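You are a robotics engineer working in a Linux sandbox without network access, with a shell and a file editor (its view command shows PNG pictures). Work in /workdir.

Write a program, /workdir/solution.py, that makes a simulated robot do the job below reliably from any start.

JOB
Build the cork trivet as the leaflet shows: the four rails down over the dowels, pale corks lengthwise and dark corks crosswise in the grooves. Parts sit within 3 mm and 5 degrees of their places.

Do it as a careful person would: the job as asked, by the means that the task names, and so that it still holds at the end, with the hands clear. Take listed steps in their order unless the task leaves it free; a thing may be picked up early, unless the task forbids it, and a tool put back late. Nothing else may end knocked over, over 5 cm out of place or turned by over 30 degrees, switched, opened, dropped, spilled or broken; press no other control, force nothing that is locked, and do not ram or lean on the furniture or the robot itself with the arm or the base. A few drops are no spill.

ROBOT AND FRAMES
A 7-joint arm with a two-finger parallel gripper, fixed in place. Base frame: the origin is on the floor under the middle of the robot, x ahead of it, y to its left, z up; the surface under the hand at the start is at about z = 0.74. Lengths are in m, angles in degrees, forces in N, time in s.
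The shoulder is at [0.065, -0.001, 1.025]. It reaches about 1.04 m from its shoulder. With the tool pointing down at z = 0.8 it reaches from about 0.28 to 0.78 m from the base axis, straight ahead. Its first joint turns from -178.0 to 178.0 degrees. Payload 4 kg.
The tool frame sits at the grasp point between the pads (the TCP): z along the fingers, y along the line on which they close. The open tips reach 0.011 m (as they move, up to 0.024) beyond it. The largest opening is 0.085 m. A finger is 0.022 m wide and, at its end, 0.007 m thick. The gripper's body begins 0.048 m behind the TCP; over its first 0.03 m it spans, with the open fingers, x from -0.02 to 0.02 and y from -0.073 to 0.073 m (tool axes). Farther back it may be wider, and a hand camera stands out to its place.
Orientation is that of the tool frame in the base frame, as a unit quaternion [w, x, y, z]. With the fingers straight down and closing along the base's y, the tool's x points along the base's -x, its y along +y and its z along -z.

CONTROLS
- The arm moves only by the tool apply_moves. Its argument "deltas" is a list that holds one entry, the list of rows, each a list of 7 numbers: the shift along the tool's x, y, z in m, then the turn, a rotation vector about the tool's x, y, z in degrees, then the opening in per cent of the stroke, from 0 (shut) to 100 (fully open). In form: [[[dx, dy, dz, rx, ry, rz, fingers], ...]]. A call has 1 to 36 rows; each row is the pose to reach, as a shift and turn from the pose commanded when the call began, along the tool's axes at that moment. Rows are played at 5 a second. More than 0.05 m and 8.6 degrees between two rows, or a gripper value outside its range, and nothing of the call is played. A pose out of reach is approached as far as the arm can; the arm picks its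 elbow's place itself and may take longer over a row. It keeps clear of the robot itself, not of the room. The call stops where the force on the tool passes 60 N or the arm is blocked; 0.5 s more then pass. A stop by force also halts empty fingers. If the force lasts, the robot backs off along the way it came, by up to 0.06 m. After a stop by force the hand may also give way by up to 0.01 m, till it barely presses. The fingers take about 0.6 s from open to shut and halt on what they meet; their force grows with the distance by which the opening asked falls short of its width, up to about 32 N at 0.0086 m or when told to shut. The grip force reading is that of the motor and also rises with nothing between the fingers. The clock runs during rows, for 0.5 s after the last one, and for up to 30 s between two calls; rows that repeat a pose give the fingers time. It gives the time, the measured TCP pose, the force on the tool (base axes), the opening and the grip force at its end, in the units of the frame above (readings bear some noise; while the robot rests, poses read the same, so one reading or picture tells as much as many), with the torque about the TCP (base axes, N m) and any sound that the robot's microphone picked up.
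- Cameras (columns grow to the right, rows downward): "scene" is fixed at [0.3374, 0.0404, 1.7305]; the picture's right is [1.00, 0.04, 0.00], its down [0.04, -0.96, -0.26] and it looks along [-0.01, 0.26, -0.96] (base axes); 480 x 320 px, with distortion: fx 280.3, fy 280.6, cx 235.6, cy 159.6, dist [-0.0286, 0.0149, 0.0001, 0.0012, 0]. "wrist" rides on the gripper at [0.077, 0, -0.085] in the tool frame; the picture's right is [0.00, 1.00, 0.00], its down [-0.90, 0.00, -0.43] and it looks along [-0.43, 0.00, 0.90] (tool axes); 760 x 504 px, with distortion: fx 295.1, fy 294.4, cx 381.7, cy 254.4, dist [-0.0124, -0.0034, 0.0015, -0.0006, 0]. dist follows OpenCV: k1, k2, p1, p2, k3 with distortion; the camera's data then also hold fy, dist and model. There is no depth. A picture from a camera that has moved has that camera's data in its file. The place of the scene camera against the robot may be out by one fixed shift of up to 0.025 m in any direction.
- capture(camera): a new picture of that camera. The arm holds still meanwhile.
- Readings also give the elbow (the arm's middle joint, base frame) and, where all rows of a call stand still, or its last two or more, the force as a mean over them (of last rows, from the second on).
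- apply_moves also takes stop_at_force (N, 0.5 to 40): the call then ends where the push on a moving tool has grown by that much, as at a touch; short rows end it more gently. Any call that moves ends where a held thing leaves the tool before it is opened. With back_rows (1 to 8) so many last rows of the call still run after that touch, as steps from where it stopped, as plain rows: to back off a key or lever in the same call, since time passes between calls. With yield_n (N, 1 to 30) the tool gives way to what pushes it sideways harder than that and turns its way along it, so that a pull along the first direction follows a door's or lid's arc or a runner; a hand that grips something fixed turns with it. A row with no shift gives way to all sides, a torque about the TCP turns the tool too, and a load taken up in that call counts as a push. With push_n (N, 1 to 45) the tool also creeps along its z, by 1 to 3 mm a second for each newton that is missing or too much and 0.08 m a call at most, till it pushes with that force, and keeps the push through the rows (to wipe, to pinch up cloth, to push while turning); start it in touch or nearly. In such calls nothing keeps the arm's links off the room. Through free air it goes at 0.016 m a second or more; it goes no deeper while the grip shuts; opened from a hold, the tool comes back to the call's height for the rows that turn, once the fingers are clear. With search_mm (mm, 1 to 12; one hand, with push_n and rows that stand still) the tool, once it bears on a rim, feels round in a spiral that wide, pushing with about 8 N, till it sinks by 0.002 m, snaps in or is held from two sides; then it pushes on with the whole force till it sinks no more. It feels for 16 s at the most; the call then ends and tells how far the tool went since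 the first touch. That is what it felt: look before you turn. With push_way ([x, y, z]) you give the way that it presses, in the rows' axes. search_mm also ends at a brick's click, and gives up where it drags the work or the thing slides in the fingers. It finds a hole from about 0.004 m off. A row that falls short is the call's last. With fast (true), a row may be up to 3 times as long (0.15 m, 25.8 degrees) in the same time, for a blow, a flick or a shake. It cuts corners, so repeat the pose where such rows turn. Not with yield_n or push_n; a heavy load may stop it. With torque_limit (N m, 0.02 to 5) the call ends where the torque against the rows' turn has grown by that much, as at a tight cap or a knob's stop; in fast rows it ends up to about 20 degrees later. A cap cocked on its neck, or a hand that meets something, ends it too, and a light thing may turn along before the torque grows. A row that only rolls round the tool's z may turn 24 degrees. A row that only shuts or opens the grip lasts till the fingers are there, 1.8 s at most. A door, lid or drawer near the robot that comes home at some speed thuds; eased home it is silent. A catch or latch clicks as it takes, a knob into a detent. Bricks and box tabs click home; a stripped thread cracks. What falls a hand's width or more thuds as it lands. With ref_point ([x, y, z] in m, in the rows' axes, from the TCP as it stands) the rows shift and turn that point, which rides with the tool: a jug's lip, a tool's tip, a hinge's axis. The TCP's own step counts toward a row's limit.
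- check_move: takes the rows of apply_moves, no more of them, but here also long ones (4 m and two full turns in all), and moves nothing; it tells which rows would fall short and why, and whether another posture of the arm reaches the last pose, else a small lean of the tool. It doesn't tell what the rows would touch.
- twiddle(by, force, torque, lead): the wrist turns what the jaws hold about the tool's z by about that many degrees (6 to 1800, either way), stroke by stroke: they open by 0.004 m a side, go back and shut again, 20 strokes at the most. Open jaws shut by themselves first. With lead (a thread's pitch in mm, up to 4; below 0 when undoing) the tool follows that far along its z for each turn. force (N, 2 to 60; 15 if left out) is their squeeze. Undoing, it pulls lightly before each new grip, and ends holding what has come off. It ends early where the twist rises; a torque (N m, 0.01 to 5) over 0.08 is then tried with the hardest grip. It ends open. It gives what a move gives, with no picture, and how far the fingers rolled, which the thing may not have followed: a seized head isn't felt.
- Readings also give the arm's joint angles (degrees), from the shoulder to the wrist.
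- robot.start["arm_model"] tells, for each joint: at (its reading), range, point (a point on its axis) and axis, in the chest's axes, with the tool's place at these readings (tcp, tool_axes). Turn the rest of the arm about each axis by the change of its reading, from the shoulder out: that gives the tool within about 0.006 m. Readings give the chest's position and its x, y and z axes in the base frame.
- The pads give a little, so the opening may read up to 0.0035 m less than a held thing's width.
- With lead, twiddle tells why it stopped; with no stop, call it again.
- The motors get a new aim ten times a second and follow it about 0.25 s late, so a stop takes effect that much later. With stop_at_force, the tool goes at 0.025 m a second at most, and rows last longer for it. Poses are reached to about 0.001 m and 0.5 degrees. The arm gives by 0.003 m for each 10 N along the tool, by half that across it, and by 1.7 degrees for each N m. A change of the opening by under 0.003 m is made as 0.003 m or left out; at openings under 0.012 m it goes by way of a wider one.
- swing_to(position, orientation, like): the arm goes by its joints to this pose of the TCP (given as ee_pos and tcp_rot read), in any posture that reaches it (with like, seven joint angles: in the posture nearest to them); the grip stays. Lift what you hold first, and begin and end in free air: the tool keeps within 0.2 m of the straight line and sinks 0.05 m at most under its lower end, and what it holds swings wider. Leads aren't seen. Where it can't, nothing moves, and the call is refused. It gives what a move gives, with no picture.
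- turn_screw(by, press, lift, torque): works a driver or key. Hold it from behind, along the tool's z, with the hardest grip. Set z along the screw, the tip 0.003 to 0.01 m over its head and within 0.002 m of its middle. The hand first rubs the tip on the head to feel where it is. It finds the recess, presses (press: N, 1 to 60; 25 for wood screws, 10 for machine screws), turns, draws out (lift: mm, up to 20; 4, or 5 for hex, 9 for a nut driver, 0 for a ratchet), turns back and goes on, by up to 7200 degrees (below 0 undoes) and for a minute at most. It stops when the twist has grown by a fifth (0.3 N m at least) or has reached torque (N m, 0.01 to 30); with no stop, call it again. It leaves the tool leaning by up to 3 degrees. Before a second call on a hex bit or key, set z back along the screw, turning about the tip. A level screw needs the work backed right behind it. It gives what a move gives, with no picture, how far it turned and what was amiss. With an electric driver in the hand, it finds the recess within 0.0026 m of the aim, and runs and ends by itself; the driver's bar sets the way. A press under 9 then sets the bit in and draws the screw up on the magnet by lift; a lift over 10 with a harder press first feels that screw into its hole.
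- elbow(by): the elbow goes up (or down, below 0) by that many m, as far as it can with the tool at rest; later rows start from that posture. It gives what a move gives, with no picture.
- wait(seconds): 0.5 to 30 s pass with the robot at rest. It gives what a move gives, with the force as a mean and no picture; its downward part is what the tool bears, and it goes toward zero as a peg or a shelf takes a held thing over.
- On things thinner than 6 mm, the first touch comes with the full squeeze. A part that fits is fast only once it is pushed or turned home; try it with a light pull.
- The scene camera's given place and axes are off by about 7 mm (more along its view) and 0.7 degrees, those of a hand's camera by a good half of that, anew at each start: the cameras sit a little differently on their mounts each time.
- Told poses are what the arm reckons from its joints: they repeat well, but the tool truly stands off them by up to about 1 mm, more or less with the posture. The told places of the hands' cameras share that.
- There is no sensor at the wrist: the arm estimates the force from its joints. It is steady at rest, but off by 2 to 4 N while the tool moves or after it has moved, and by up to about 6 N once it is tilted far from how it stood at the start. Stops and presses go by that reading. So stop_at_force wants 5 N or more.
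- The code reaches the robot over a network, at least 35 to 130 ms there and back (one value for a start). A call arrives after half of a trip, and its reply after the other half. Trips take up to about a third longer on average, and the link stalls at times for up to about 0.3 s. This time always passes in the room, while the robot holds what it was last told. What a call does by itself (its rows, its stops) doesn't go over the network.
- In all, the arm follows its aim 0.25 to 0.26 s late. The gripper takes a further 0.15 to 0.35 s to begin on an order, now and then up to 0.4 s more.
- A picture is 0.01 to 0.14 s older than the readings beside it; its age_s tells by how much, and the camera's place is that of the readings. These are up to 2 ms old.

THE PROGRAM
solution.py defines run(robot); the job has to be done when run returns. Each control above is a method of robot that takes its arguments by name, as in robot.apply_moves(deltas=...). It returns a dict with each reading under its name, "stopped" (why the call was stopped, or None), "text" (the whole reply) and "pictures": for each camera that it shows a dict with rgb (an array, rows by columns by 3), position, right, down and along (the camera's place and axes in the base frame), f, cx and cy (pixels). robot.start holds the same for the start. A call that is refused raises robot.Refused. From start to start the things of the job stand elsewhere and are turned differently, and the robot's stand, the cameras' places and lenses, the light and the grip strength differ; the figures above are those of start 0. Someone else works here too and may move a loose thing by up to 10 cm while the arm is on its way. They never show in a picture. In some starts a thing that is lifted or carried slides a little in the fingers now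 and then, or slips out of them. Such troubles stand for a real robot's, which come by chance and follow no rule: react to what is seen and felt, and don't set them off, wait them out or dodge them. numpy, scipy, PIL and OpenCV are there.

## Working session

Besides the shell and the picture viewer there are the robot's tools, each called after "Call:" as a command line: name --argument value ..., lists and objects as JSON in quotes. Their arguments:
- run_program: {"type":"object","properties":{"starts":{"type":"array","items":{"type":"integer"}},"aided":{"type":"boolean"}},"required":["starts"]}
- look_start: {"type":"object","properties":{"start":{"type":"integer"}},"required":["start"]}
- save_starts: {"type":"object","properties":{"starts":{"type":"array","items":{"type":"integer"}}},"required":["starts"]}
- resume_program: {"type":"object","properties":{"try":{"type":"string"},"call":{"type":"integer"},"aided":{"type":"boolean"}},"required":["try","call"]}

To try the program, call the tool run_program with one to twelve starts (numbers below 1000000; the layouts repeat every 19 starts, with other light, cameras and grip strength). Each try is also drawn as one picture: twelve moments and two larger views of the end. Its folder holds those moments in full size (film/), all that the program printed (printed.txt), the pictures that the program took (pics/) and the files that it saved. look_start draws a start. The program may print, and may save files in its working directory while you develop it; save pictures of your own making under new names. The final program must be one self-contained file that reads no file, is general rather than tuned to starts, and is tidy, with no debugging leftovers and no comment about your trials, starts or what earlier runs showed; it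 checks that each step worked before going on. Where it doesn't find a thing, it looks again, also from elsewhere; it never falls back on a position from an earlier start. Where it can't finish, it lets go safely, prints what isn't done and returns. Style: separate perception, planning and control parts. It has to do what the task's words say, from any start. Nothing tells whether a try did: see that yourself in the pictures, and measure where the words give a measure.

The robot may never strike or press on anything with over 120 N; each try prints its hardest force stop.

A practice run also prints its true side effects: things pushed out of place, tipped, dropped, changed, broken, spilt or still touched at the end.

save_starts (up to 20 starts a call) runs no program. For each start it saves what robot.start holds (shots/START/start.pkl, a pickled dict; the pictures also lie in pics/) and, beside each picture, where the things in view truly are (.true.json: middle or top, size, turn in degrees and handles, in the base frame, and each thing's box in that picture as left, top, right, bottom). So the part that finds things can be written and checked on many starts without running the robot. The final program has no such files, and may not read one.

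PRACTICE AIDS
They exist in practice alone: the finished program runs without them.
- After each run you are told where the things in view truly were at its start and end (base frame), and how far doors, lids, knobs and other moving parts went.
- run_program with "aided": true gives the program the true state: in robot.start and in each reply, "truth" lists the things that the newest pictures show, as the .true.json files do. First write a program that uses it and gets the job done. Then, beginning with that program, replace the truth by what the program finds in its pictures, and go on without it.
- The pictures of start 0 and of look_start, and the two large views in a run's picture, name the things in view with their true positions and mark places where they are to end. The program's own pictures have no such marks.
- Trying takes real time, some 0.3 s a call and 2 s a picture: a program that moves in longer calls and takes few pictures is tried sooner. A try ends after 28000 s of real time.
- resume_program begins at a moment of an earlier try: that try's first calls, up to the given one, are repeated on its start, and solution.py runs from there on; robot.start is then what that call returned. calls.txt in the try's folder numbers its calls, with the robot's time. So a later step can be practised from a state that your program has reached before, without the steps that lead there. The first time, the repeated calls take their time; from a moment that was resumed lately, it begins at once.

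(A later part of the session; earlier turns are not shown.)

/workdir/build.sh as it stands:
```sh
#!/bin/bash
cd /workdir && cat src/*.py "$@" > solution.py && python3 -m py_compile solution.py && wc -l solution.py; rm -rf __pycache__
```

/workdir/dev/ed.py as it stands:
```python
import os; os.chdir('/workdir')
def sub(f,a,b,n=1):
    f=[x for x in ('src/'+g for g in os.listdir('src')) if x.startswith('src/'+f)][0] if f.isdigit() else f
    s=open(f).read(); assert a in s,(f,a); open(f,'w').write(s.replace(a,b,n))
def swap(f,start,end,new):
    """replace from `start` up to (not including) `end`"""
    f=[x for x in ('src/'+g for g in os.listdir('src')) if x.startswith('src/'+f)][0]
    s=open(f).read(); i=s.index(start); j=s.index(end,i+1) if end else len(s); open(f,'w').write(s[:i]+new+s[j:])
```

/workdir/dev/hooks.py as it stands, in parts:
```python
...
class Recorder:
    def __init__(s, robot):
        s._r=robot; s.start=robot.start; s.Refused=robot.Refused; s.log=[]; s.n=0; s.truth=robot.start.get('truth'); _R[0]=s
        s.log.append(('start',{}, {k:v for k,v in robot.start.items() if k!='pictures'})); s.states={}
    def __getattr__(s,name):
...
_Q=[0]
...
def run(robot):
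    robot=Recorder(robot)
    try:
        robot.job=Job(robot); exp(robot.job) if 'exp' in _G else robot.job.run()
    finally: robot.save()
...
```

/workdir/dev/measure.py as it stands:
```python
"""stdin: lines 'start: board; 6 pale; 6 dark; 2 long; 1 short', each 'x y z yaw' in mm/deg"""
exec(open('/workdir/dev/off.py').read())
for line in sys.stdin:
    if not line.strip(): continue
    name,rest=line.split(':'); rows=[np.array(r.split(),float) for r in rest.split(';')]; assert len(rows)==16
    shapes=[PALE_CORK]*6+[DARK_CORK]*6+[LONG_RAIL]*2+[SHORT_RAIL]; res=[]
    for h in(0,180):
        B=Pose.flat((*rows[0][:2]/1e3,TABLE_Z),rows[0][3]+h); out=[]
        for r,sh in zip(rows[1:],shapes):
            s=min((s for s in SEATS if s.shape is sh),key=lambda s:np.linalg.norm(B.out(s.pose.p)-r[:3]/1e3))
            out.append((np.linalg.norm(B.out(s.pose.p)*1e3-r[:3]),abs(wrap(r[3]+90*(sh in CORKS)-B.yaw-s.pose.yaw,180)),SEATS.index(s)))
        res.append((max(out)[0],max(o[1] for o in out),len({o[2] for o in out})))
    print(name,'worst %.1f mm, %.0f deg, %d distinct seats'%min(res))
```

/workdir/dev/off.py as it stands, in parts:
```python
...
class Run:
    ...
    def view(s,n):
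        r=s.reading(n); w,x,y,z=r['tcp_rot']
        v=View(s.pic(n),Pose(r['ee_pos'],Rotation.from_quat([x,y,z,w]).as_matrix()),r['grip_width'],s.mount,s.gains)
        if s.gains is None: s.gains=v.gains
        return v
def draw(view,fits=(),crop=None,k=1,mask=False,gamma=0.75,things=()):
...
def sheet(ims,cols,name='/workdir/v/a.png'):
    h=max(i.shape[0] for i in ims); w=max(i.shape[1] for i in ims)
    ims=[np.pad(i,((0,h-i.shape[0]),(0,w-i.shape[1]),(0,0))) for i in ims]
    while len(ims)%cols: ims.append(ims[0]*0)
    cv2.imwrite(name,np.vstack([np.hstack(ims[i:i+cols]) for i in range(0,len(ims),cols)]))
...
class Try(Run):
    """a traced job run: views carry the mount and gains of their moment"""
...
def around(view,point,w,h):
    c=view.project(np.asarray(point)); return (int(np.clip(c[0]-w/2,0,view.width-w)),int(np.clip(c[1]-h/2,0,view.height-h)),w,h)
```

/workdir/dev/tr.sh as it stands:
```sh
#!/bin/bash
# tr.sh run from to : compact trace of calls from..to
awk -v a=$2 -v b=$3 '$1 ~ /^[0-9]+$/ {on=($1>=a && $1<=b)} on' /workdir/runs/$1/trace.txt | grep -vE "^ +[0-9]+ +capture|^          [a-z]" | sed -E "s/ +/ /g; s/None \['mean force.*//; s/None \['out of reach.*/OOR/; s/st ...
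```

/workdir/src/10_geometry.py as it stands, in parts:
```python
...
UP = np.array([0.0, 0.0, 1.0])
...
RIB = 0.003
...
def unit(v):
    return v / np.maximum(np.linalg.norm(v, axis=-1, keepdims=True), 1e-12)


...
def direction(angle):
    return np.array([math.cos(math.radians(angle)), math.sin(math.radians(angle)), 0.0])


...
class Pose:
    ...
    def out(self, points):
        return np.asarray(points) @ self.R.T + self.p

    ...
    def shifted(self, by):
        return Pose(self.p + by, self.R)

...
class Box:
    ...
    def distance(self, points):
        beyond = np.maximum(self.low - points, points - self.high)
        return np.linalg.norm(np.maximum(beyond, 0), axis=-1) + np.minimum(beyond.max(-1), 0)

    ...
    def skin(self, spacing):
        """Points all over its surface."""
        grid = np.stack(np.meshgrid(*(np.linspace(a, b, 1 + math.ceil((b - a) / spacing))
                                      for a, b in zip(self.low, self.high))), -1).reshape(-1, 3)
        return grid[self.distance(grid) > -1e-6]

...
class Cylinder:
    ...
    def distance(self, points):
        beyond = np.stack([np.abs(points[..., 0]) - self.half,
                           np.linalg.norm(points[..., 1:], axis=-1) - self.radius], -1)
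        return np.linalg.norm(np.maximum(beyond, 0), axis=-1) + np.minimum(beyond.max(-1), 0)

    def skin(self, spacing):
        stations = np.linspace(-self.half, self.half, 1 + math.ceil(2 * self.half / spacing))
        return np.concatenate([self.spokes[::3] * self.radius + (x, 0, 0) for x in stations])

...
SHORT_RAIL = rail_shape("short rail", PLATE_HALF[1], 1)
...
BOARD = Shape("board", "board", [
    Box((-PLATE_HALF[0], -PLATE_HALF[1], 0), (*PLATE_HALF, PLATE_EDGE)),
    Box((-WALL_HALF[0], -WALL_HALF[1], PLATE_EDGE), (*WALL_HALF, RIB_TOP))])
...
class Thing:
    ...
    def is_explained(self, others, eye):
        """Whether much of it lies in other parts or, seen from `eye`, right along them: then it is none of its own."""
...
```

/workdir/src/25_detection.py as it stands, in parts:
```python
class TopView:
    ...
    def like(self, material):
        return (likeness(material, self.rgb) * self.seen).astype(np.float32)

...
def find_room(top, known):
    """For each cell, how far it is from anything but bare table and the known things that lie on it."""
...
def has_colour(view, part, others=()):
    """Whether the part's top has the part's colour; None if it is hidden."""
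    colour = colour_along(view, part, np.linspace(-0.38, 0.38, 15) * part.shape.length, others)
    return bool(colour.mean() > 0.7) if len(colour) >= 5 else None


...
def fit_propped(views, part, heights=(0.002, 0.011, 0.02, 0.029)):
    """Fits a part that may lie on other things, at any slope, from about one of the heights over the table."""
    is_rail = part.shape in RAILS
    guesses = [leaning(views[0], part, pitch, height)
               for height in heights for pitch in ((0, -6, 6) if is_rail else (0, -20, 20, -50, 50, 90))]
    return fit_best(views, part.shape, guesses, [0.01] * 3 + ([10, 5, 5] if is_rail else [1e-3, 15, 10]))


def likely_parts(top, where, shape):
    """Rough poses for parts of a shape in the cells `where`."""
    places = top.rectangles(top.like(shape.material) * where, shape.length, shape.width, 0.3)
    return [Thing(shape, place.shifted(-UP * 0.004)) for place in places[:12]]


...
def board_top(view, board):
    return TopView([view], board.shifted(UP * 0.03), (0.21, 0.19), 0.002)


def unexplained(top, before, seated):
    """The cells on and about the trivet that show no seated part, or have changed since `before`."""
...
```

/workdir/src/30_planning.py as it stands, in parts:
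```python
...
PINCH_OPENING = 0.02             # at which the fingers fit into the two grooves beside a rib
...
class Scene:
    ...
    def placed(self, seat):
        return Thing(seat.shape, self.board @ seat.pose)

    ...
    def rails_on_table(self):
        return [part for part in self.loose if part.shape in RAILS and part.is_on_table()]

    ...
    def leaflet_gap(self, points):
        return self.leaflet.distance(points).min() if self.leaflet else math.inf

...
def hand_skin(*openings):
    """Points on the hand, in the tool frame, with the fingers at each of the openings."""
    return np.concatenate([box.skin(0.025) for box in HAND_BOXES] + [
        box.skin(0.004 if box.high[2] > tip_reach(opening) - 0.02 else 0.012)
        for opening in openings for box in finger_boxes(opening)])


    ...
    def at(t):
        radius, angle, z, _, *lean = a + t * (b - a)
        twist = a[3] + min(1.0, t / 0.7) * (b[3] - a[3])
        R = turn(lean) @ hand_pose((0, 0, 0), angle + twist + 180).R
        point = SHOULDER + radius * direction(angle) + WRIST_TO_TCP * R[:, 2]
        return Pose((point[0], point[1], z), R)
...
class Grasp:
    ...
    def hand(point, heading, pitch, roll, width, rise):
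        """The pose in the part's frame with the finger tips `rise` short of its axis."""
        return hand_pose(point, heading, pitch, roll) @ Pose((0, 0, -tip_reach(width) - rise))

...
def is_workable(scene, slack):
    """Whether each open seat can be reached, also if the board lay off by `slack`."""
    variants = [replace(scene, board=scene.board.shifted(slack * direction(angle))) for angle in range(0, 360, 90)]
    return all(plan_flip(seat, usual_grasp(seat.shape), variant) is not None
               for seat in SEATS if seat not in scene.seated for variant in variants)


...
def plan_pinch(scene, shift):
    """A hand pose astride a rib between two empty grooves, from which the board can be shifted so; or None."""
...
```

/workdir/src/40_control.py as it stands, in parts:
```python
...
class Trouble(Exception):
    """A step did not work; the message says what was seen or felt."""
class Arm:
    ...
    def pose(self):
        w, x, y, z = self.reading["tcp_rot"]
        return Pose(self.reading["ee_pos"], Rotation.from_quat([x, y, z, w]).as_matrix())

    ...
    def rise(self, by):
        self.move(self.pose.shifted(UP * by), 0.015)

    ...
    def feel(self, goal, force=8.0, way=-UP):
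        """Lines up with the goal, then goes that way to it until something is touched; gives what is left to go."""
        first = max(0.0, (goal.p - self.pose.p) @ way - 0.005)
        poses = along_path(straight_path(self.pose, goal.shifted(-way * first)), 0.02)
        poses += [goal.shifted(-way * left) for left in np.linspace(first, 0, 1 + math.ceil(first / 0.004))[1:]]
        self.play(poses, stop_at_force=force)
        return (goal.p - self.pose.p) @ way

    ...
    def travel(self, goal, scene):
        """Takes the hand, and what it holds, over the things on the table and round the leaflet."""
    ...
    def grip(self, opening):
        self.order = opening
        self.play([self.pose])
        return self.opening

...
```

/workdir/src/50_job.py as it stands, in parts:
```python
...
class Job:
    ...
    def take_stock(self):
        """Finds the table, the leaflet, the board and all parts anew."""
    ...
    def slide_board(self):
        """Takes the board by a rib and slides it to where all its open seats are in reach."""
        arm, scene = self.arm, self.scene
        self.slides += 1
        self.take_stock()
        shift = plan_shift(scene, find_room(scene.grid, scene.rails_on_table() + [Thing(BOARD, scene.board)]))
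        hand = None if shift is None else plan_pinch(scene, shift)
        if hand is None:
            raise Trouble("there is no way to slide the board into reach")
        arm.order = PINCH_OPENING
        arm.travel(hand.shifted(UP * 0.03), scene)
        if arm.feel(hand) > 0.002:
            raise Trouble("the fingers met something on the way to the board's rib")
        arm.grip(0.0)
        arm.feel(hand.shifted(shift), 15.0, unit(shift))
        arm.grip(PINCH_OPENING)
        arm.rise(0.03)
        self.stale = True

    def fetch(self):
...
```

```bash
cd /workdir && cat > /tmp/e.py <<'EOF'
exec(open('/workdir/dev/ed.py').read())
sub('50','''        arm.grip(0.0)
        arm.feel(hand.shifted(shift), 15.0, unit(shift))
        arm.grip(PINCH_OPENING)
        arm.rise(0.03)
        self.stale = True
''','''        slid = arm.grip(0.0) < RIB + 0.002 and arm.feel(hand.shifted(shift), 15.0, unit(shift)) < 0.003
        arm.grip(PINCH_OPENING)
        arm.rise(0.03)
        if not slid:
            raise Trouble("the board did not slide as planned")
        self.stale = True
''')
EOF
python3 /tmp/e.py && cat > dev/exp_board.py <<'EOF'


def exp(job):
    rng=np.random.default_rng(int(job.arm.robot.start['pictures']['wrist']['rgb'].sum())+1)
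    orig=Job.fetch; at=[int(rng.choice([0,0,0,2,4,6]))]
    def fetch(self):
        arm,scene=self.arm,self.scene
        if at and len(scene.seated)>=at[0]:
            at.pop(); self.take_stock()
            room=find_room(scene.grid,scene.rails_on_table()+[Thing(BOARD,scene.board)]); foot=scene.board.out(BOARD.skin[BOARD.skin[:,2]==0]); opts=[]
            for _ in range(400):
                sh=rng.uniform(.03,.1)*direction(rng.uniform(0,360)); sw=np.concatenate([foot+sh*t for t in(.3,.6,1)])
                if min([scene.grid.at(room,sw).min()]+[p.distance(sw).min() for p in scene.loose])<.008: continue
                if is_workable(replace(scene,board=scene.board.shifted(sh)),0): continue
                h=plan_pinch.__closure__ and _pinch(scene,sh)
                if h is not None and scene.leaflet_gap(h.shifted(sh).out(hand_skin(.02)))>.003: opts.append((sh,h))
            if not opts: print('no awkward place'); return orig(self)
            sh,h=max(opts,key=lambda o:np.linalg.norm(o[0]))
            arm.order=PINCH_OPENING; arm.travel(h.shifted(UP*.03),scene); arm.feel(h); arm.grip(0.); left=arm.feel(h.shifted(sh),15.,unit(sh)); arm.grip(PINCH_OPENING); arm.rise(.03)
            raise Trouble(f'PROVOKED at {len(scene.seated)} call {arm.robot.n}: board by {(sh*1e3).round()} left {left:.4f}')
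        return orig(self)
    Job.fetch=fetch
    job.run()
def _pinch(scene,sh):
    _Q[0]+=1
    try: return plan_pinch(scene,sh)
    finally: _Q[0]-=1
EOF
./build.sh dev/hooks.py dev/exp_board.py
```

```text
1981 solution.py
```

Call:
run_program --starts '[193,195,197,198,202,208]' --aided true

```text
start 193: the program ran to its end; ended at 704 s after 427 calls; force stops 0; side effects: none; picture: runs/046_start193/film.png
truly, at the start (base frame, m): trivet board middle [0.431, -0.015, 0.752], turned -97.0 degrees; pale trivet cork middle [0.368, 0.338, 0.756], turned -6.0 degrees; pale trivet cork middle [0.425, 0.335, 0.756], turned -3.0 degrees; pale trivet cork middle [0.482, 0.332, 0.756], turned 0.0 degrees; pale trivet cork middle [0.364, 0.253, 0.756], turned -6.0 degrees; pale trivet cork middle [0.421, 0.25, 0.756], turned -3.0 degrees; pale trivet cork middle [0.478, 0.247, 0.756], turned 0.0 degrees; dark trivet cork middle [0.373, -0.269, 0.756], turned 60.0 degrees; dark trivet cork middle [0.347, -0.319, 0.756], turned 63.0 degrees; dark trivet cork middle [0.321, -0.37, 0.756], turned 66.0 degrees; dark trivet cork middle [0.449, -0.308, 0.756], turned 60.0 degrees; dark trivet cork middle [0.423, -0.358, 0.756], turned 63.0 degrees; dark trivet cork middle [0.397, -0.409, 0.756], turned 66.0 degrees; long frame rail middle [0.243, -0.006, 0.748], turned -80.0 degrees; long frame rail middle [0.305, 0.013, 0.748], turned -84.0 degrees; short frame rail middle [0.441, 0.135, 0.748], turned 6.0 degrees
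truly, at the end (base frame, m): trivet board middle [0.362, 0.0, 0.752], turned -97.0 degrees; pale trivet cork middle [0.356, 0.057, 0.76], turned -7.0 degrees; pale trivet cork middle [0.404, -0.005, 0.76], turned -7.0 degrees; pale trivet cork middle [0.328, 0.061, 0.76], turned -7.0 degrees; pale trivet cork middle [0.342, -0.053, 0.76], turned -7.0 degrees; pale trivet cork middle [0.314, -0.049, 0.76], turned -7.0 degrees; pale trivet cork middle [0.377, -0.002, 0.76], turned -7.0 degrees; dark trivet cork middle [0.398, 0.065, 0.76], turned -97.0 degrees; dark trivet cork middle [0.395, 0.037, 0.76], turned -97.0 degrees; dark trivet cork middle [0.385, -0.045, 0.76], turned 83.0 degrees; dark trivet cork middle [0.337, 0.017, 0.76], turned -97.0 degrees; dark trivet cork middle [0.332, -0.011, 0.76], turned 83.0 degrees; dark trivet cork middle [0.382, -0.072, 0.76], turned 83.0 degrees; long frame rail middle [0.297, 0.008, 0.756], turned 83.0 degrees; long frame rail middle [0.428, -0.008, 0.756], turned 83.0 degrees; short frame rail middle [0.351, -0.093, 0.756], turned -7.0 degrees
Trouble: PROVOKED at 4 call 159: board by [-99.  16.   0.] left 0.0000.
The trivet is built.

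start 195: the program ran to its end; ended at 750 s after 408 calls; force stops 0; side effects: none; picture: runs/046_start195/film.png
truly, at the start (base frame, m): trivet board middle [0.427, 0.325, 0.752], turned 43.0 degrees; pale trivet cork middle [0.068, 0.53, 0.756], turned 54.0 degrees; pale trivet cork middle [0.099, 0.578, 0.756], turned 57.0 degrees; pale trivet cork middle [0.13, 0.626, 0.756], turned 60.0 degrees; pale trivet cork middle [0.14, 0.484, 0.756], turned 54.0 degrees; pale trivet cork middle [0.171, 0.532, 0.756], turned 57.0 degrees; pale trivet cork middle [0.202, 0.579, 0.756], turned 60.0 degrees; dark trivet cork middle [0.562, 0.161, 0.756], turned 128.0 degrees; dark trivet cork middle [0.599, 0.118, 0.756], turned 131.0 degrees; dark trivet cork middle [0.637, 0.075, 0.756], turned 134.0 degrees; dark trivet cork middle [0.626, 0.217, 0.756], turned 128.0 degrees; dark trivet cork middle [0.664, 0.173, 0.756], turned 131.0 degrees; dark trivet cork middle [0.701, 0.13, 0.756], turned 134.0 degrees; long frame rail middle [0.302, 0.434, 0.748], turned -167.0 degrees; long frame rail middle [0.393, 0.116, 0.748], turned 129.0 degrees; short frame rail middle [0.25, 0.691, 0.748], turned 134.0 degrees
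truly, at the end (base frame, m): trivet board middle [0.433, 0.433, 0.752], turned 42.0 degrees; pale trivet cork middle [0.405, 0.464, 0.76], turned 133.0 degrees; pale trivet cork middle [0.424, 0.444, 0.76], turned 133.0 degrees; pale trivet cork middle [0.401, 0.385, 0.76], turned 132.0 degrees; pale trivet cork middle [0.42, 0.366, 0.76], turned 133.0 degrees; pale trivet cork middle [0.483, 0.46, 0.76], turned 133.0 degrees; pale trivet cork middle [0.501, 0.439, 0.76], turned 132.0 degrees; dark trivet cork middle [0.445, 0.481, 0.76], turned 42.0 degrees; dark trivet cork middle [0.383, 0.424, 0.76], turned -138.0 degrees; dark trivet cork middle [0.462, 0.422, 0.76], turned -138.0 degrees; dark trivet cork middle [0.466, 0.5, 0.76], turned 42.0 degrees; dark trivet cork middle [0.363, 0.406, 0.76], turned -138.0 degrees; dark trivet cork middle [0.442, 0.402, 0.76], turned 42.0 degrees; long frame rail middle [0.478, 0.385, 0.756], turned -138.0 degrees; long frame rail middle [0.388, 0.481, 0.756], turned -138.0 degrees; short frame rail middle [0.502, 0.496, 0.756], turned -47.0 degrees
Trouble: PROVOKED at 4 call 149: board by [19. 96.  0.] left 0.0006.
The trivet is built.

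start 197: the program ran to its end; ended at 906 s after 471 calls; force stops 0; side effects: none; picture: runs/046_start197/film.png
truly, at the start (base frame, m): trivet board middle [0.458, 0.046, 0.752], turned 3.0 degrees; pale trivet cork middle [0.316, 0.391, 0.756], turned -25.0 degrees; pale trivet cork middle [0.368, 0.369, 0.756], turned -22.0 degrees; pale trivet cork middle [0.421, 0.348, 0.756], turned -19.0 degrees; pale trivet cork middle [0.283, 0.312, 0.756], turned -25.0 degrees; pale trivet cork middle [0.336, 0.291, 0.756], turned -22.0 degrees; pale trivet cork middle [0.389, 0.269, 0.756], turned -19.0 degrees; dark trivet cork middle [0.287, -0.273, 0.756], turned 88.0 degrees; dark trivet cork middle [0.287, -0.33, 0.756], turned 91.0 degrees; dark trivet cork middle [0.288, -0.387, 0.756], turned 94.0 degrees; dark trivet cork middle [0.372, -0.272, 0.756], turned 88.0 degrees; dark trivet cork middle [0.372, -0.329, 0.756], turned 91.0 degrees; dark trivet cork middle [0.373, -0.386, 0.756], turned 94.0 degrees; long frame rail middle [0.27, -0.021, 0.748], turned -88.0 degrees; long frame rail middle [0.316, -0.056, 0.748], turned -85.0 degrees; short frame rail middle [0.453, 0.169, 0.748], turned -5.0 degrees
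truly, at the end (base frame, m): trivet board middle [0.38, 0.036, 0.752], turned 3.0 degrees; pale trivet cork middle [0.378, 0.078, 0.76], turned 93.0 degrees; pale trivet cork middle [0.325, 0.019, 0.76], turned 93.0 degrees; pale trivet cork middle [0.327, -0.008, 0.76], turned -87.0 degrees; pale trivet cork middle [0.38, 0.05, 0.76], turned 93.0 degrees; pale trivet cork middle [0.437, 0.025, 0.76], turned 93.0 degrees; pale trivet cork middle [0.438, -0.003, 0.76], turned -87.0 degrees; dark trivet cork middle [0.421, 0.066, 0.76], turned -177.0 degrees; dark trivet cork middle [0.338, 0.062, 0.76], turned -177.0 degrees; dark trivet cork middle [0.368, 0.008, 0.76], turned 3.0 degrees; dark trivet cork middle [0.448, 0.067, 0.76], turned -177.0 degrees; dark trivet cork middle [0.309, 0.061, 0.76], turned 3.0 degrees; dark trivet cork middle [0.396, 0.009, 0.76], turned -177.0 degrees; long frame rail middle [0.384, -0.03, 0.756], turned 3.0 degrees; long frame rail middle [0.377, 0.102, 0.756], turned 3.0 degrees; short frame rail middle [0.474, 0.04, 0.756], turned 93.0 degrees
Trouble: the long rail slipped out of the fingers.
Trouble: the long rail slipped out of the fingers.
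Trouble: PROVOKED at 6 call 237: board by [-97. -12.   0.] left 0.0001.
The trivet is built.

start 198: the program ran to its end; ended at 759 s after 396 calls; force stops 0; side effects: none; picture: runs/046_start198/film.png
truly, at the start (base frame, m): trivet board middle [0.425, 0.433, 0.752], turned -132.0 degrees; pale trivet cork middle [0.138, 0.685, 0.756], turned 22.0 degrees; pale trivet cork middle [0.19, 0.709, 0.756], turned 25.0 degrees; pale trivet cork middle [0.242, 0.733, 0.756], turned 28.0 degrees; pale trivet cork middle [0.173, 0.608, 0.756], turned 22.0 degrees; pale trivet cork middle [0.225, 0.632, 0.756], turned 25.0 degrees; pale trivet cork middle [0.277, 0.655, 0.756], turned 28.0 degrees; dark trivet cork middle [0.534, 0.151, 0.756], turned 110.0 degrees; dark trivet cork middle [0.557, 0.099, 0.756], turned 113.0 degrees; dark trivet cork middle [0.579, 0.046, 0.756], turned 116.0 degrees; dark trivet cork middle [0.612, 0.185, 0.756], turned 110.0 degrees; dark trivet cork middle [0.635, 0.132, 0.756], turned 113.0 degrees; dark trivet cork middle [0.657, 0.08, 0.756], turned 116.0 degrees; long frame rail middle [0.078, 0.518, 0.748], turned 118.0 degrees; long frame rail middle [0.359, 0.228, 0.748], turned -20.0 degrees; short frame rail middle [0.331, 0.549, 0.748], turned -124.0 degrees
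truly, at the end (base frame, m): trivet board middle [0.498, 0.424, 0.752], turned -132.0 degrees; pale trivet cork middle [0.504, 0.493, 0.76], turned -42.0 degrees; pale trivet cork middle [0.431, 0.41, 0.76], turned 138.0 degrees; pale trivet cork middle [0.452, 0.392, 0.76], turned 138.0 degrees; pale trivet cork middle [0.509, 0.416, 0.76], turned -41.0 degrees; pale trivet cork middle [0.525, 0.474, 0.76], turned -42.0 degrees; pale trivet cork middle [0.529, 0.397, 0.76], turned -42.0 degrees; dark trivet cork middle [0.566, 0.457, 0.76], turned -132.0 degrees; dark trivet cork middle [0.468, 0.432, 0.76], turned 48.0 degrees; dark trivet cork middle [0.473, 0.353, 0.76], turned 48.0 degrees; dark trivet cork middle [0.487, 0.452, 0.76], turned -132.0 degrees; dark trivet cork middle [0.547, 0.436, 0.76], turned -132.0 degrees; dark trivet cork middle [0.491, 0.374, 0.76], turned -131.0 degrees; long frame rail middle [0.548, 0.38, 0.756], turned 48.0 degrees; long frame rail middle [0.449, 0.468, 0.756], turned 48.0 degrees; short frame rail middle [0.561, 0.494, 0.756], turned 138.0 degrees
Trouble: PROVOKED at 0 call 63: board by [99.  6.  0.] left -0.0001.
The trivet is built.

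start 202: the program ran to its end; ended at 742 s after 420 calls; force stops 0; side effects: none; picture: runs/046_start202/film.png
truly, at the start (base frame, m): trivet board middle [0.488, 0.267, 0.752], turned 139.0 degrees; pale trivet cork middle [0.197, 0.443, 0.756], turned 42.0 degrees; pale trivet cork middle [0.237, 0.484, 0.756], turned 45.0 degrees; pale trivet cork middle [0.278, 0.524, 0.756], turned 48.0 degrees; pale trivet cork middle [0.258, 0.383, 0.756], turned 42.0 degrees; pale trivet cork middle [0.298, 0.424, 0.756], turned 45.0 degrees; pale trivet cork middle [0.338, 0.464, 0.756], turned 48.0 degrees; dark trivet cork middle [0.601, -0.023, 0.756], turned 149.0 degrees; dark trivet cork middle [0.652, -0.05, 0.756], turned 152.0 degrees; dark trivet cork middle [0.702, -0.076, 0.756], turned 155.0 degrees; dark trivet cork middle [0.641, 0.052, 0.756], turned 149.0 degrees; dark trivet cork middle [0.691, 0.026, 0.756], turned 152.0 degrees; dark trivet cork middle [0.742, -0.001, 0.756], turned 155.0 degrees; long frame rail middle [0.396, 0.093, 0.748], turned 136.0 degrees; long frame rail middle [0.407, 0.173, 0.748], turned -47.0 degrees; short frame rail middle [0.174, 0.333, 0.748], turned 127.0 degrees
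truly, at the end (base frame, m): trivet board middle [0.434, 0.313, 0.752], turned 138.0 degrees; pale trivet cork middle [0.402, 0.361, 0.76], turned 48.0 degrees; pale trivet cork middle [0.421, 0.38, 0.76], turned 48.0 degrees; pale trivet cork middle [0.406, 0.282, 0.76], turned 48.0 degrees; pale trivet cork middle [0.424, 0.303, 0.76], turned 48.0 degrees; pale trivet cork middle [0.503, 0.307, 0.76], turned 48.0 degrees; pale trivet cork middle [0.485, 0.287, 0.76], turned 48.0 degrees; dark trivet cork middle [0.385, 0.319, 0.76], turned 138.0 degrees; dark trivet cork middle [0.463, 0.325, 0.76], turned 139.0 degrees; dark trivet cork middle [0.467, 0.245, 0.76], turned 138.0 degrees; dark trivet cork middle [0.364, 0.338, 0.76], turned 138.0 degrees; dark trivet cork middle [0.442, 0.343, 0.76], turned 138.0 degrees; dark trivet cork middle [0.446, 0.264, 0.76], turned -42.0 degrees; long frame rail middle [0.39, 0.264, 0.756], turned 138.0 degrees; long frame rail middle [0.478, 0.362, 0.756], turned -42.0 degrees; short frame rail middle [0.504, 0.25, 0.756], turned 48.0 degrees
Trouble: PROVOKED at 2 call 103: board by [-41.  60.   0.] left 0.0003.
Trouble: the fingers did not close on the short rail as planned.
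The trivet is built.

start 208: the program ran to its end; ended at 1054 s after 579 calls; force stops 0; side effects: none; picture: runs/046_start208/film.png
truly, at the start (base frame, m): trivet board middle [0.445, 0.441, 0.752], turned -45.0 degrees; pale trivet cork middle [0.091, 0.578, 0.756], turned 54.0 degrees; pale trivet cork middle [0.122, 0.626, 0.756], turned 57.0 degrees; pale trivet cork middle [0.153, 0.674, 0.756], turned 60.0 degrees; pale trivet cork middle [0.162, 0.532, 0.756], turned 54.0 degrees; pale trivet cork middle [0.193, 0.579, 0.756], turned 57.0 degrees; pale trivet cork middle [0.224, 0.627, 0.756], turned 60.0 degrees; dark trivet cork middle [0.677, 0.269, 0.756], turned 135.0 degrees; dark trivet cork middle [0.719, 0.231, 0.756], turned 138.0 degrees; dark trivet cork middle [0.762, 0.193, 0.756], turned 141.0 degrees; dark trivet cork middle [0.734, 0.333, 0.756], turned 135.0 degrees; dark trivet cork middle [0.776, 0.294, 0.756], turned 138.0 degrees; dark trivet cork middle [0.819, 0.256, 0.756], turned 141.0 degrees; long frame rail middle [0.328, 0.366, 0.748], turned 148.0 degrees; long frame rail middle [0.578, 0.147, 0.748], turned 164.0 degrees; short frame rail middle [0.377, 0.56, 0.748], turned 48.0 degrees
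truly, at the end (base frame, m): trivet board middle [0.536, 0.424, 0.752], turned -45.0 degrees; pale trivet cork middle [0.488, 0.453, 0.76], turned 45.0 degrees; pale trivet cork middle [0.546, 0.433, 0.76], turned 45.0 degrees; pale trivet cork middle [0.467, 0.433, 0.76], turned 45.0 degrees; pale trivet cork middle [0.565, 0.453, 0.76], turned 45.0 degrees; pale trivet cork middle [0.566, 0.375, 0.76], turned 45.0 degrees; pale trivet cork middle [0.547, 0.355, 0.76], turned 45.0 degrees; dark trivet cork middle [0.526, 0.474, 0.76], turned -45.0 degrees; dark trivet cork middle [0.526, 0.394, 0.76], turned 135.0 degrees; dark trivet cork middle [0.585, 0.415, 0.76], turned 135.0 degrees; dark trivet cork middle [0.506, 0.492, 0.76], turned -45.0 degrees; dark trivet cork middle [0.506, 0.414, 0.76], turned 135.0 degrees; dark trivet cork middle [0.605, 0.395, 0.76], turned 135.0 degrees; long frame rail middle [0.582, 0.471, 0.756], turned -45.0 degrees; long frame rail middle [0.49, 0.377, 0.756], turned -45.0 degrees; short frame rail middle [0.603, 0.358, 0.756], turned 45.0 degrees
Trouble: the views of the board do not agree.
Trouble: the short rail slipped out of the fingers.
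Trouble: no short rail is in sight.
Trouble: no short rail is in sight.
Trouble: no short rail is in sight.
Trouble: PROVOKED at 6 call 348: board by [ 84. -33.   0.] left -0.0002.
The trivet is built.
```

```bash
cd /workdir && python3 dev/measure.py <<'EOF'
193: 362 0 752 -97; 356 57 760 -7; 404 -5 760 -7; 328 61 760 -7; 342 -53 760 -7; 314 -49 760 -7; 377 -2 760 -7; 398 65 760 -97; 395 37 760 -97; 385 -45 760 83; 337 17 760 -97; 332 -11 760 83; 382 -72 760 83; 297 8 756 83; 428 -8 756 83; 351 -93 756 -7
195: 433 433 752 42; 405 464 760 133; 424 444 760 133; 401 385 760 132; 420 366 760 133; 483 460 760 133; 501 439 760 132; 445 481 760 42; 383 424 760 -138; 462 422 760 -138; 466 500 760 42; 363 406 760 -138; 442 402 760 42; 478 385 756 -138; 388 481 756 -138; 502 496 756 -47
197: 380 36 752 3; 378 78 760 93; 325 19 760 93; 327 -8 760 -87; 380 50 760 93; 437 25 760 93; 438 -3 760 -87; 421 66 760 -177; 338 62 760 -177; 368 8 760 3; 448 67 760 -177; 309 61 760 3; 396 9 760 -177; 384 -30 756 3; 377 102 756 3; 474 40 756 93
198: 498 424 752 -132; 504 493 760 -42; 431 410 760 138; 452 392 760 138; 509 416 760 -41; 525 474 760 -42; 529 397 760 -42; 566 457 760 -132; 468 432 760 48; 473 353 760 48; 487 452 760 -132; 547 436 760 -132; 491 374 760 -131; 548 380 756 48; 449 468 756 48; 561 494 756 138
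202: 434 313 752 138; 402 361 760 48; 421 380 760 48; 406 282 760 48; 424 303 760 48; 503 307 760 48; 485 287 760 48; 385 319 760 138; 463 325 760 139; 467 245 760 138; 364 338 760 138; 442 343 760 138; 446 264 760 -42; 390 264 756 138; 478 362 756 -42; 504 250 756 48
208: 536 424 752 -45; 488 453 760 45; 546 433 760 45; 467 433 760 45; 565 453 760 45; 566 375 760 45; 547 355 760 45; 526 474 760 -45; 526 394 760 135; 585 415 760 135; 506 492 760 -45; 506 414 760 135; 605 395 760 135; 582 471 756 -45; 490 377 756 -45; 603 358 756 45
EOF
grep -E "plan_shift|!! slide" runs/046_*/trace.txt | cut -c1-120; grep -nE "!! (fetch|assemble)|find_strays|short rail \[|> inspect" runs/046_start208/trace.txt | sed -E 's/ +/ /g' | cut -c1-150 | head -60; sed -n '/^def colour_along/,$p' src/25_detection.py
```

```text
193 worst 1.3 mm, 0 deg, 15 distinct seats
195 worst 1.9 mm, 1 deg, 15 distinct seats
197 worst 1.1 mm, 0 deg, 15 distinct seats
198 worst 1.5 mm, 1 deg, 15 distinct seats
202 worst 1.3 mm, 1 deg, 15 distinct seats
208 worst 1.3 mm, 0 deg, 15 distinct seats
runs/046_start193/trace.txt: 197   plan_shift [0.03 0.   0.  ] (0.27s)
runs/046_start195/trace.txt: 185   plan_shift [-0.01414214  0.01414214  0.        ] (0.65s)
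runs/046_start197/trace.txt: 272   plan_shift [0.02 0.   0.  ] (0.18s)
runs/046_start198/trace.txt: 102   plan_shift [-0.02598076 -0.015       0.        ] (0.40s)
runs/046_start202/trace.txt: 139   plan_shift [-0.01414214 -0.01414214  0.        ] (0.46s)
runs/046_start208/trace.txt:  86   plan_shift [-0.01       -0.01732051  0.        ] (0.43s)
runs/046_start208/trace.txt: 385   plan_shift [-0.01414214 -0.01414214  0.        ] (0.26s)
128: short rail [0.5064, 0.3214, 0.7478] 47 up[-0.0, 0.0, 1.0]
129: short rail [0.3754, 0.5592, 0.7479] 48 up[-0.0, 0.0, 1.0]
133: 67 > inspect
171: short rail [0.375, 0.5592, 0.7478] 48 up[-0.0, 0.0, 1.0]
172: short rail [0.5067, 0.3212, 0.7476] 47 up[-0.0, -0.0, 1.0]
179: 83 > inspect
236: short rail [0.5065, 0.3209, 0.7478] 47 up[-0.0, -0.0, 1.0] (10.01s)
238: 108 > inspect
248: 113 find_strays short rail | short rail [0.3765, 0.5597, 0.747] 48 up[0.0, -0.01, 1.0] (5.73s)
297: 134 > inspect
348: 155 > inspect
354: 157 choose_part short rail [0.3765, 0.5597, 0.747] 48 up[0.0, -0.01, 1.0] (0.03s)
360: 159 fit_level 1.00/0.96 short rail [0.3761, 0.5598, 0.7467] 48 up[0.0, 0.0, 1.0] (0.08s)
394: 174 > inspect
400: 176 choose_part short rail [0.5065, 0.3209, 0.7478] 47 up[-0.0, -0.0, 1.0] (0.04s)
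406: 178 fit_level 1.00/1.00 short rail [0.5071, 0.3213, 0.7469] 47 up[0.0, 0.0, 1.0] (0.09s)
422: 184 !! assemble the short rail slipped out of the fingers
459: 198 > inspect
468: 203 find_strays short rail (1.78s)
472: 204 !! fetch no short rail is in sight
509: 218 > inspect
517: 222 find_strays short rail (5.04s)
520: 222 !! fetch no short rail is in sight
559: 238 > inspect
568: 243 find_strays short rail (1.79s)
571: 243 !! fetch no short rail is in sight
608: 257 > inspect
617: 262 find_strays short rail | short rail [0.4925, 0.3725, 0.7653] 52 up[0.08, 0.05, 1.0] (1.81s)
619: 262 choose_part short rail [0.4925, 0.3725, 0.7653] 52 up[0.08, 0.05, 1.0] (0.06s)
625: 264 fit_level 0.59/0.29 short rail [0.4868, 0.3727, 0.7476] 48 up[0.0, -0.0, -1.0] (0.09s)
629: 266 fit_level 0.13/0.19 short rail [0.4937, 0.376, 0.748] 53 up[-0.0, -1.0, -0.0] (0.17s)
630: 266 fit_propped 0.86/0.92 short rail [0.4884, 0.3745, 0.7708] 48 up[0.01, 0.01, 1.0] (1.80s)
647: 274 choose_part short rail [0.54, 0.3201, 0.748] 48 up[0.0, 0.0, 1.0] (0.02s)
653: 276 fit_level 0.99/1.00 short rail [0.5405, 0.3207, 0.7468] 46 up[0.0, 0.0, 1.0] (0.09s)
689: 292 > inspect
726: 308 > inspect
763: 324 > inspect
802: 340 > inspect
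853: 365 > inspect
894: 382 > inspect
944: 405 > inspect
983: 421 > inspect
1020: 437 > inspect
1057: 453 > inspect
1094: 469 > inspect
1132: 486 > inspect
1170: 503 > inspect
1207: 519 > inspect
1244: 535 > inspect
1281: 551 > inspect
1342: 577 > inspect
def colour_along(view, part, stations, others=()):
    """How much the line of a part's top has the part's colour, at those of the stations that are in sight."""
    axis = part.pose.R[:, 0]
    top = part.on_axis(stations) + (UP - axis * axis[2]) * part.shape.width / 2
    return likeness(part.shape.material, view.sample(view.soft, view.project(top)[None]))[0, view.sees(top, others)]


def has_colour(view, part, others=()):
    """Whether the part's top has the part's colour; None if it is hidden."""
    colour = colour_along(view, part, np.linspace(-0.38, 0.38, 15) * part.shape.length, others)
    return bool(colour.mean() > 0.7) if len(colour) >= 5 else None


def runs_on(view, part):
    """How much the part's colour goes on beyond one of its ends, from 0 to 1."""
    beyond = part.shape.length / 2 + np.linspace(0.005, 0.014, 4)
    return max(colour_along(view, part, end * beyond).sum() / len(beyond) for end in (-1, 1))


def end_mismatch(view, rail, end):
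    """The share of the picture round a point in which a rail's silhouette and colour disagree, if it is on green."""
    points = end + np.mgrid[-0.016:0.0161:0.001, -0.016:0.0161:0.001].reshape(2, -1).T @ view.camera.R[:, :2].T
    rgb, seen = view.sample(view.rgb, view.project(points)[None])[0], view.sees(points)
    reddish = ramp(np.log((rgb[:, 0] + 4) / (rgb[:, 1] + 4)), -0.15, 0.05)
    if (seen * (1 - reddish)).sum() < 0.35 * seen.sum():
        return 0.0
    coloured = np.maximum(reddish * ramp(rgb[:, 1], 160, 130), ramp(rgb.max(-1), 35, 20))
    covered = np.isfinite(rail.entry(view.camera.p, points - view.camera.p))
    return (np.abs(covered - coloured) * seen).mean()


def fit_best(views, shape, guesses, sigmas):
    """The best fit from several guesses. A rail is tried on each face; the shape of its ends tells which is right."""
    if shape in CORKS:
        return max((fit_part(views, shape, guess, sigmas, 0.006) for guess in guesses), key=lambda fit: fit.support)
    fits = [fit_part(views, shape, guess.nudged((0, 0, 0, roll, 0, 0)),
                     np.array(sigmas)[[0, 2, 1, 3, 5, 4]] if roll % 180 else sigmas, 0.006)
            for guess in guesses for roll in (0, 90, 180, 270)]
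    best = max(fits, key=lambda fit: fit.support)
    ends = Thing(shape, best.pose).holes()

    def merit(fit):
        mismatch = np.mean([end_mismatch(view, Thing(shape, fit.pose), end) for view in views for end in ends])
        return fit.support + fit.lengthwise - 15 * mismatch
    return max((fit for fit in fits if fit.support > best.support - 0.3), key=merit)


def leaning(view, part, pitch, height):
    """The pose, at the part's place in the picture, in which it slopes by `pitch` from a height over the table."""
    R = Pose.flat(part.pose.p, part.pose.yaw).nudged((0, 0, 0, 0, pitch, 0)).R
    sight = part.pose.p - view.camera.p
    return Pose(view.camera.p + sight * (TABLE_Z + height + part.shape.depth(R) - view.camera.p[2]) / sight[2], R)


def fit_level(views, part):
    """Fits a part that rests on the table or in a tray, where a cork may also stand on its end."""
    if part.shape in RAILS:
        return fit_best(views, part.shape, [leaning(views[0], part, 0, 0.0)], [0.01, 0.01, 0.001, 0.1, 0.1, 5])
    lying, standing = (leaning(views[0], part, pitch, 0.003) for pitch in (0, 90))
    return max(fit_best(views, part.shape, [lying], [0.01, 0.01, 0.003, 1e-3, 0.3, 10]),
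               fit_best(views, part.shape, [standing], [0.003, 0.01, 0.01, 1e-3, 0.3, 0.3]),
               key=lambda fit: fit.support)


def fit_propped(views, part, heights=(0.002, 0.011, 0.02, 0.029)):
    """Fits a part that may lie on other things, at any slope, from about one of the heights over the table."""
    is_rail = part.shape in RAILS
    guesses = [leaning(views[0], part, pitch, height)
               for height in heights for pitch in ((0, -6, 6) if is_rail else (0, -20, 20, -50, 50, 90))]
    return fit_best(views, part.shape, guesses, [0.01] * 3 + ([10, 5, 5] if is_rail else [1e-3, 15, 10]))


def likely_parts(top, where, shape):
    """Rough poses for parts of a shape in the cells `where`."""
    places = top.rectangles(top.like(shape.material) * where, shape.length, shape.width, 0.3)
    return [Thing(shape, place.shifted(-UP * 0.004)) for place in places[:12]]


def credible(sightings, known=()):
    """Of (view, shape, fit) triples, the parts that are well confirmed and not explained by others; best first."""
    candidates, parts = [], []
    for view, shape, fit in sightings:
        part = Thing(shape, fit.pose)
        if min(fit.support, fit.lengthwise) > 0.5 and has_colour(view, part) and part.skin[:, 2].min() > TABLE_Z - 0.008:
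            candidates.append((fit.support + 0.5 * fit.lengthwise - 0.5 * runs_on(view, part), part, view))
    for _, part, view in sorted(candidates, key=lambda candidate: -candidate[0]):
        if not part.is_explained([*known, *parts], view.camera.p):
            parts.append(part)
    return parts


def find_parts(views, top, where, shapes):
    """The parts of these shapes that lie in the cells `where`, best first."""
    sightings = []
    for rough in [part for shape in shapes for part in likely_parts(top, where, shape)]:
        view = best_view(views, rough)
        fit = fit_level([view], rough)
        if min(fit.support, fit.lengthwise) <= 0.5:
            fit = fit_propped([view], rough, [0.004])
        sightings.append((view, rough.shape, fit))
    return credible(sightings)


def board_top(view, board):
    return TopView([view], board.shifted(UP * 0.03), (0.21, 0.19), 0.002)


def unexplained(top, before, seated):
    """The cells on and about the trivet that show no seated part, or have changed since `before`."""
    where = np.ones(top.seen.shape, bool)
    for part in seated:
        where &= ~top.within(part.skin, 0.004)
    if before is not None:
        change = np.abs(np.log(top.rgb + 4) - np.log(before.rgb + 4)).max(-1) * (top.seen & before.seen)
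        where |= cv2.GaussianBlur(change, (0, 0), 1.5) > 0.1
    return where & top.within(top.frame.out(BOARD.corners), 0.09)


def find_strays(views, top, where, shape, known):
    """The parts of a shape, other than the known ones, that lie any way in the cells `where`; best first."""
    return credible([(views[0], shape, fit_propped(views, rough)) for rough in likely_parts(top, where, shape)], known)


def is_seated(view, seat, others):
    """Whether a part is seen in its place, within the job's measure; None if the place is hidden."""
    def fit_rolled(roll):
        return fit_part([view], seat.shape, seat.pose.nudged((0, 0, 0, roll, 0, 0)),
                        [0.003, 0.003, 0.001, 0.1, 0.5, 3], 0.003, others)

    coloured = has_colour(view, seat, others)
    if not coloured:
        return coloured
    fit = fit_rolled(0)
    tabs_bare = seat.shape is LONG_RAIL and all(
        other.distance(seat.holes()).min() > 0.004 for other in others if other.shape in RAILS)
    if tabs_bare and fit_rolled(180).support > fit.support + 0.25:
        return False
    return bool(fit.lengthwise > 0.35 and Thing(seat.shape, fit.pose).lies_in(seat))


def fit_held(view, shape, expected):
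    """The pose of a part in the fingers, which let it slide and tilt only in the plane of the pads; or None."""
    if shape in CORKS:
        for reach, least in ((0.003, 0.45), (0.009, 0.8)):
            fit = fit_part([view], shape, expected, [0.0003, 0.004, 0.002, 1e-3, 0.5, 0.5], reach)
            _, across, up = expected.into(fit.pose.p)
            if fit.lengthwise > least and abs(across) < 0.01 and -0.01 < up < 0.003:
                return fit.pose
        return None

    def merit(fit):
        _, _, up, _, pitch, _ = expected.step_to(fit.pose)
        return fit.support - 0.01 * abs(pitch) - 60 * max(0.0, up - 0.001)

    fits = [fit_part([view], shape, expected, [0.01, 0.0007, 0.0007, 0.3, 3, 0.4], 0.003)]
    if fits[0].support < 0.7:
        fits += [fit_part([view], shape, expected.nudged((shift, 0, 0, 0, pitch, 0)),
                          [0.01, 0.0007, 0.003, 0.3, 4, 0.4], 0.007)
                 for shift in (0, -0.012, 0.012) for pitch in (0, -8, 8, -16, 16)]
    fit = max(fits, key=merit)
    return fit.pose if fit.support > 0.55 else None


def on_dowels(pose, seat):
    """Whether a rail that went down has the dowels in both its holes; a short one may have tilted off one instead."""
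    shape = seat.shape
    under = (shape.tab_side - 1) * RAIL_SIDE / 4
    holes = seat.pose.into(pose.out([(end * shape.hole_x, 0, under) for end in (-1, 1)]))
    beside = np.hypot(np.abs(holes[:, 0]) - shape.hole_x, holes[:, 1])
    return beside.max() < 0.002 and (shape is LONG_RAIL or holes[:, 2].max() < RAIL_SIDE / 2 - 0.002)
```

```bash
cd /workdir && dev/tr.sh 046_start208 198 204; cat > /tmp/q.py <<'EOF'
exec(open('/workdir/dev/off.py').read())
T=Try('046_start208'); ims=[]
ns=T.where('inspect','view_board'); sv=T.where('inspect','side_view'); print(ns,sv)
tidy=board_top(T.view([n for n in ns if n<184][-1]),T.scene([n for n in ns if n<184][-1]+0).board)
for n in [n for n in ns if 184<n<263]:
    m=[k for k in sv if k>n][0]; sc=T.scene(m); vs=[T.view(n),T.view(m)]; top=board_top(vs[0],sc.board); seated=[sc.placed(s) for s in sc.seated]
    where=unexplained(top,tidy,seated); rough=likely_parts(top,where,SHORT_RAIL)
    print(n,m,len(rough))
    for r in rough:
        f=fit_propped(vs,r); t=Thing(SHORT_RAIL,f.pose)
        print('   ',r.pose.p,round(r.pose.yaw),'->',f.pose.p,round(f.pose.yaw),'sup %.2f len %.2f'%(f.support,f.lengthwise),has_colour(vs[0],t),t.is_explained(seated,vs[0].camera.p))
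    ims+=[draw(vs[0],crop=around(vs[0],sc.board.p,420,320),things=rough), cv2.resize((np.dstack([top.like('rail')*where,top.like('rail'),where*1.])*255).astype(np.uint8),(354,320))]
sheet(ims,4)
EOF
python3 /tmp/q.py
```

```text
 198 > amended
 198 > find_furniture
 198 > plan_of
 198 find_leaflet leaflet [0.496,0.612,0.74] -38 up[0.0,-0.34,0.94] 
 198 > plan_of
 198 > plan_of
 198 find_parts 
 198 > plan_of
 198 > inspect
 198 > view_board
 199 mv 36 t=369 [0.4675,0.3926,0.8695] j [30,40,-23,89,21,44,-19] g 0.0852 F [1.0,-2.6,1.0]
 200 mv 2 t=371 [0.4283,0.4246,0.8613] j [34,40,-25,91,25,43,-21] g 0.0852 F [0.6,-3.2,0.5]
 201 fit_board 0.90/0.94 [-3.02,-1.1,-0.5,0.02,0.08,-1.93] 
 201 > side_view
 202 mv 10 t=374 [0.4649,0.4667,0.8937] j [42,57,-31,49,33,86,42] g 0.0852 F [0.5,-2.4,1.0]
 203 find_strays short rail 
 204 elbow t=377 [0.4649,0.4664,0.8938] j [49,55,-10,49,16,84,49] g 0.0852 F [2.5,-2.2,0.8] OOR
 204 > fetch
 204 choose_part None 
 204 !! fetch no short rail is in sight
 204 > take_stock
 204 > sweep
[69, 85, 111, 136, 157, 176, 201, 220, 241, 260, 294, 310, 326, 342, 368, 385, 407, 423, 439, 455, 471, 488, 505, 521, 537, 553, 579] [113, 203, 222, 243, 262]
201 203 1
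    [0.525 0.405 0.766] 46 -> [0.531 0.405 0.758] 44 sup 0.46 len 0.58 True True
220 222 3
    [0.518 0.397 0.766] 46 -> [0.523 0.398 0.759] 43 sup 0.30 len 0.57 True True
    [0.464 0.383 0.766] 130 -> [0.454 0.381 0.75 ] 135 sup 0.21 len 0.64 True True
    [0.45  0.399 0.766] 130 -> [0.438 0.398 0.751] 135 sup 0.25 len 0.75 True True
241 243 1
    [0.516 0.396 0.766] 46 -> [0.523 0.398 0.76 ] 43 sup 0.29 len 0.53 True True
260 262 1
    [0.524 0.403 0.766] 46 -> [0.531 0.405 0.758] 44 sup 0.46 len 0.59 True True
```

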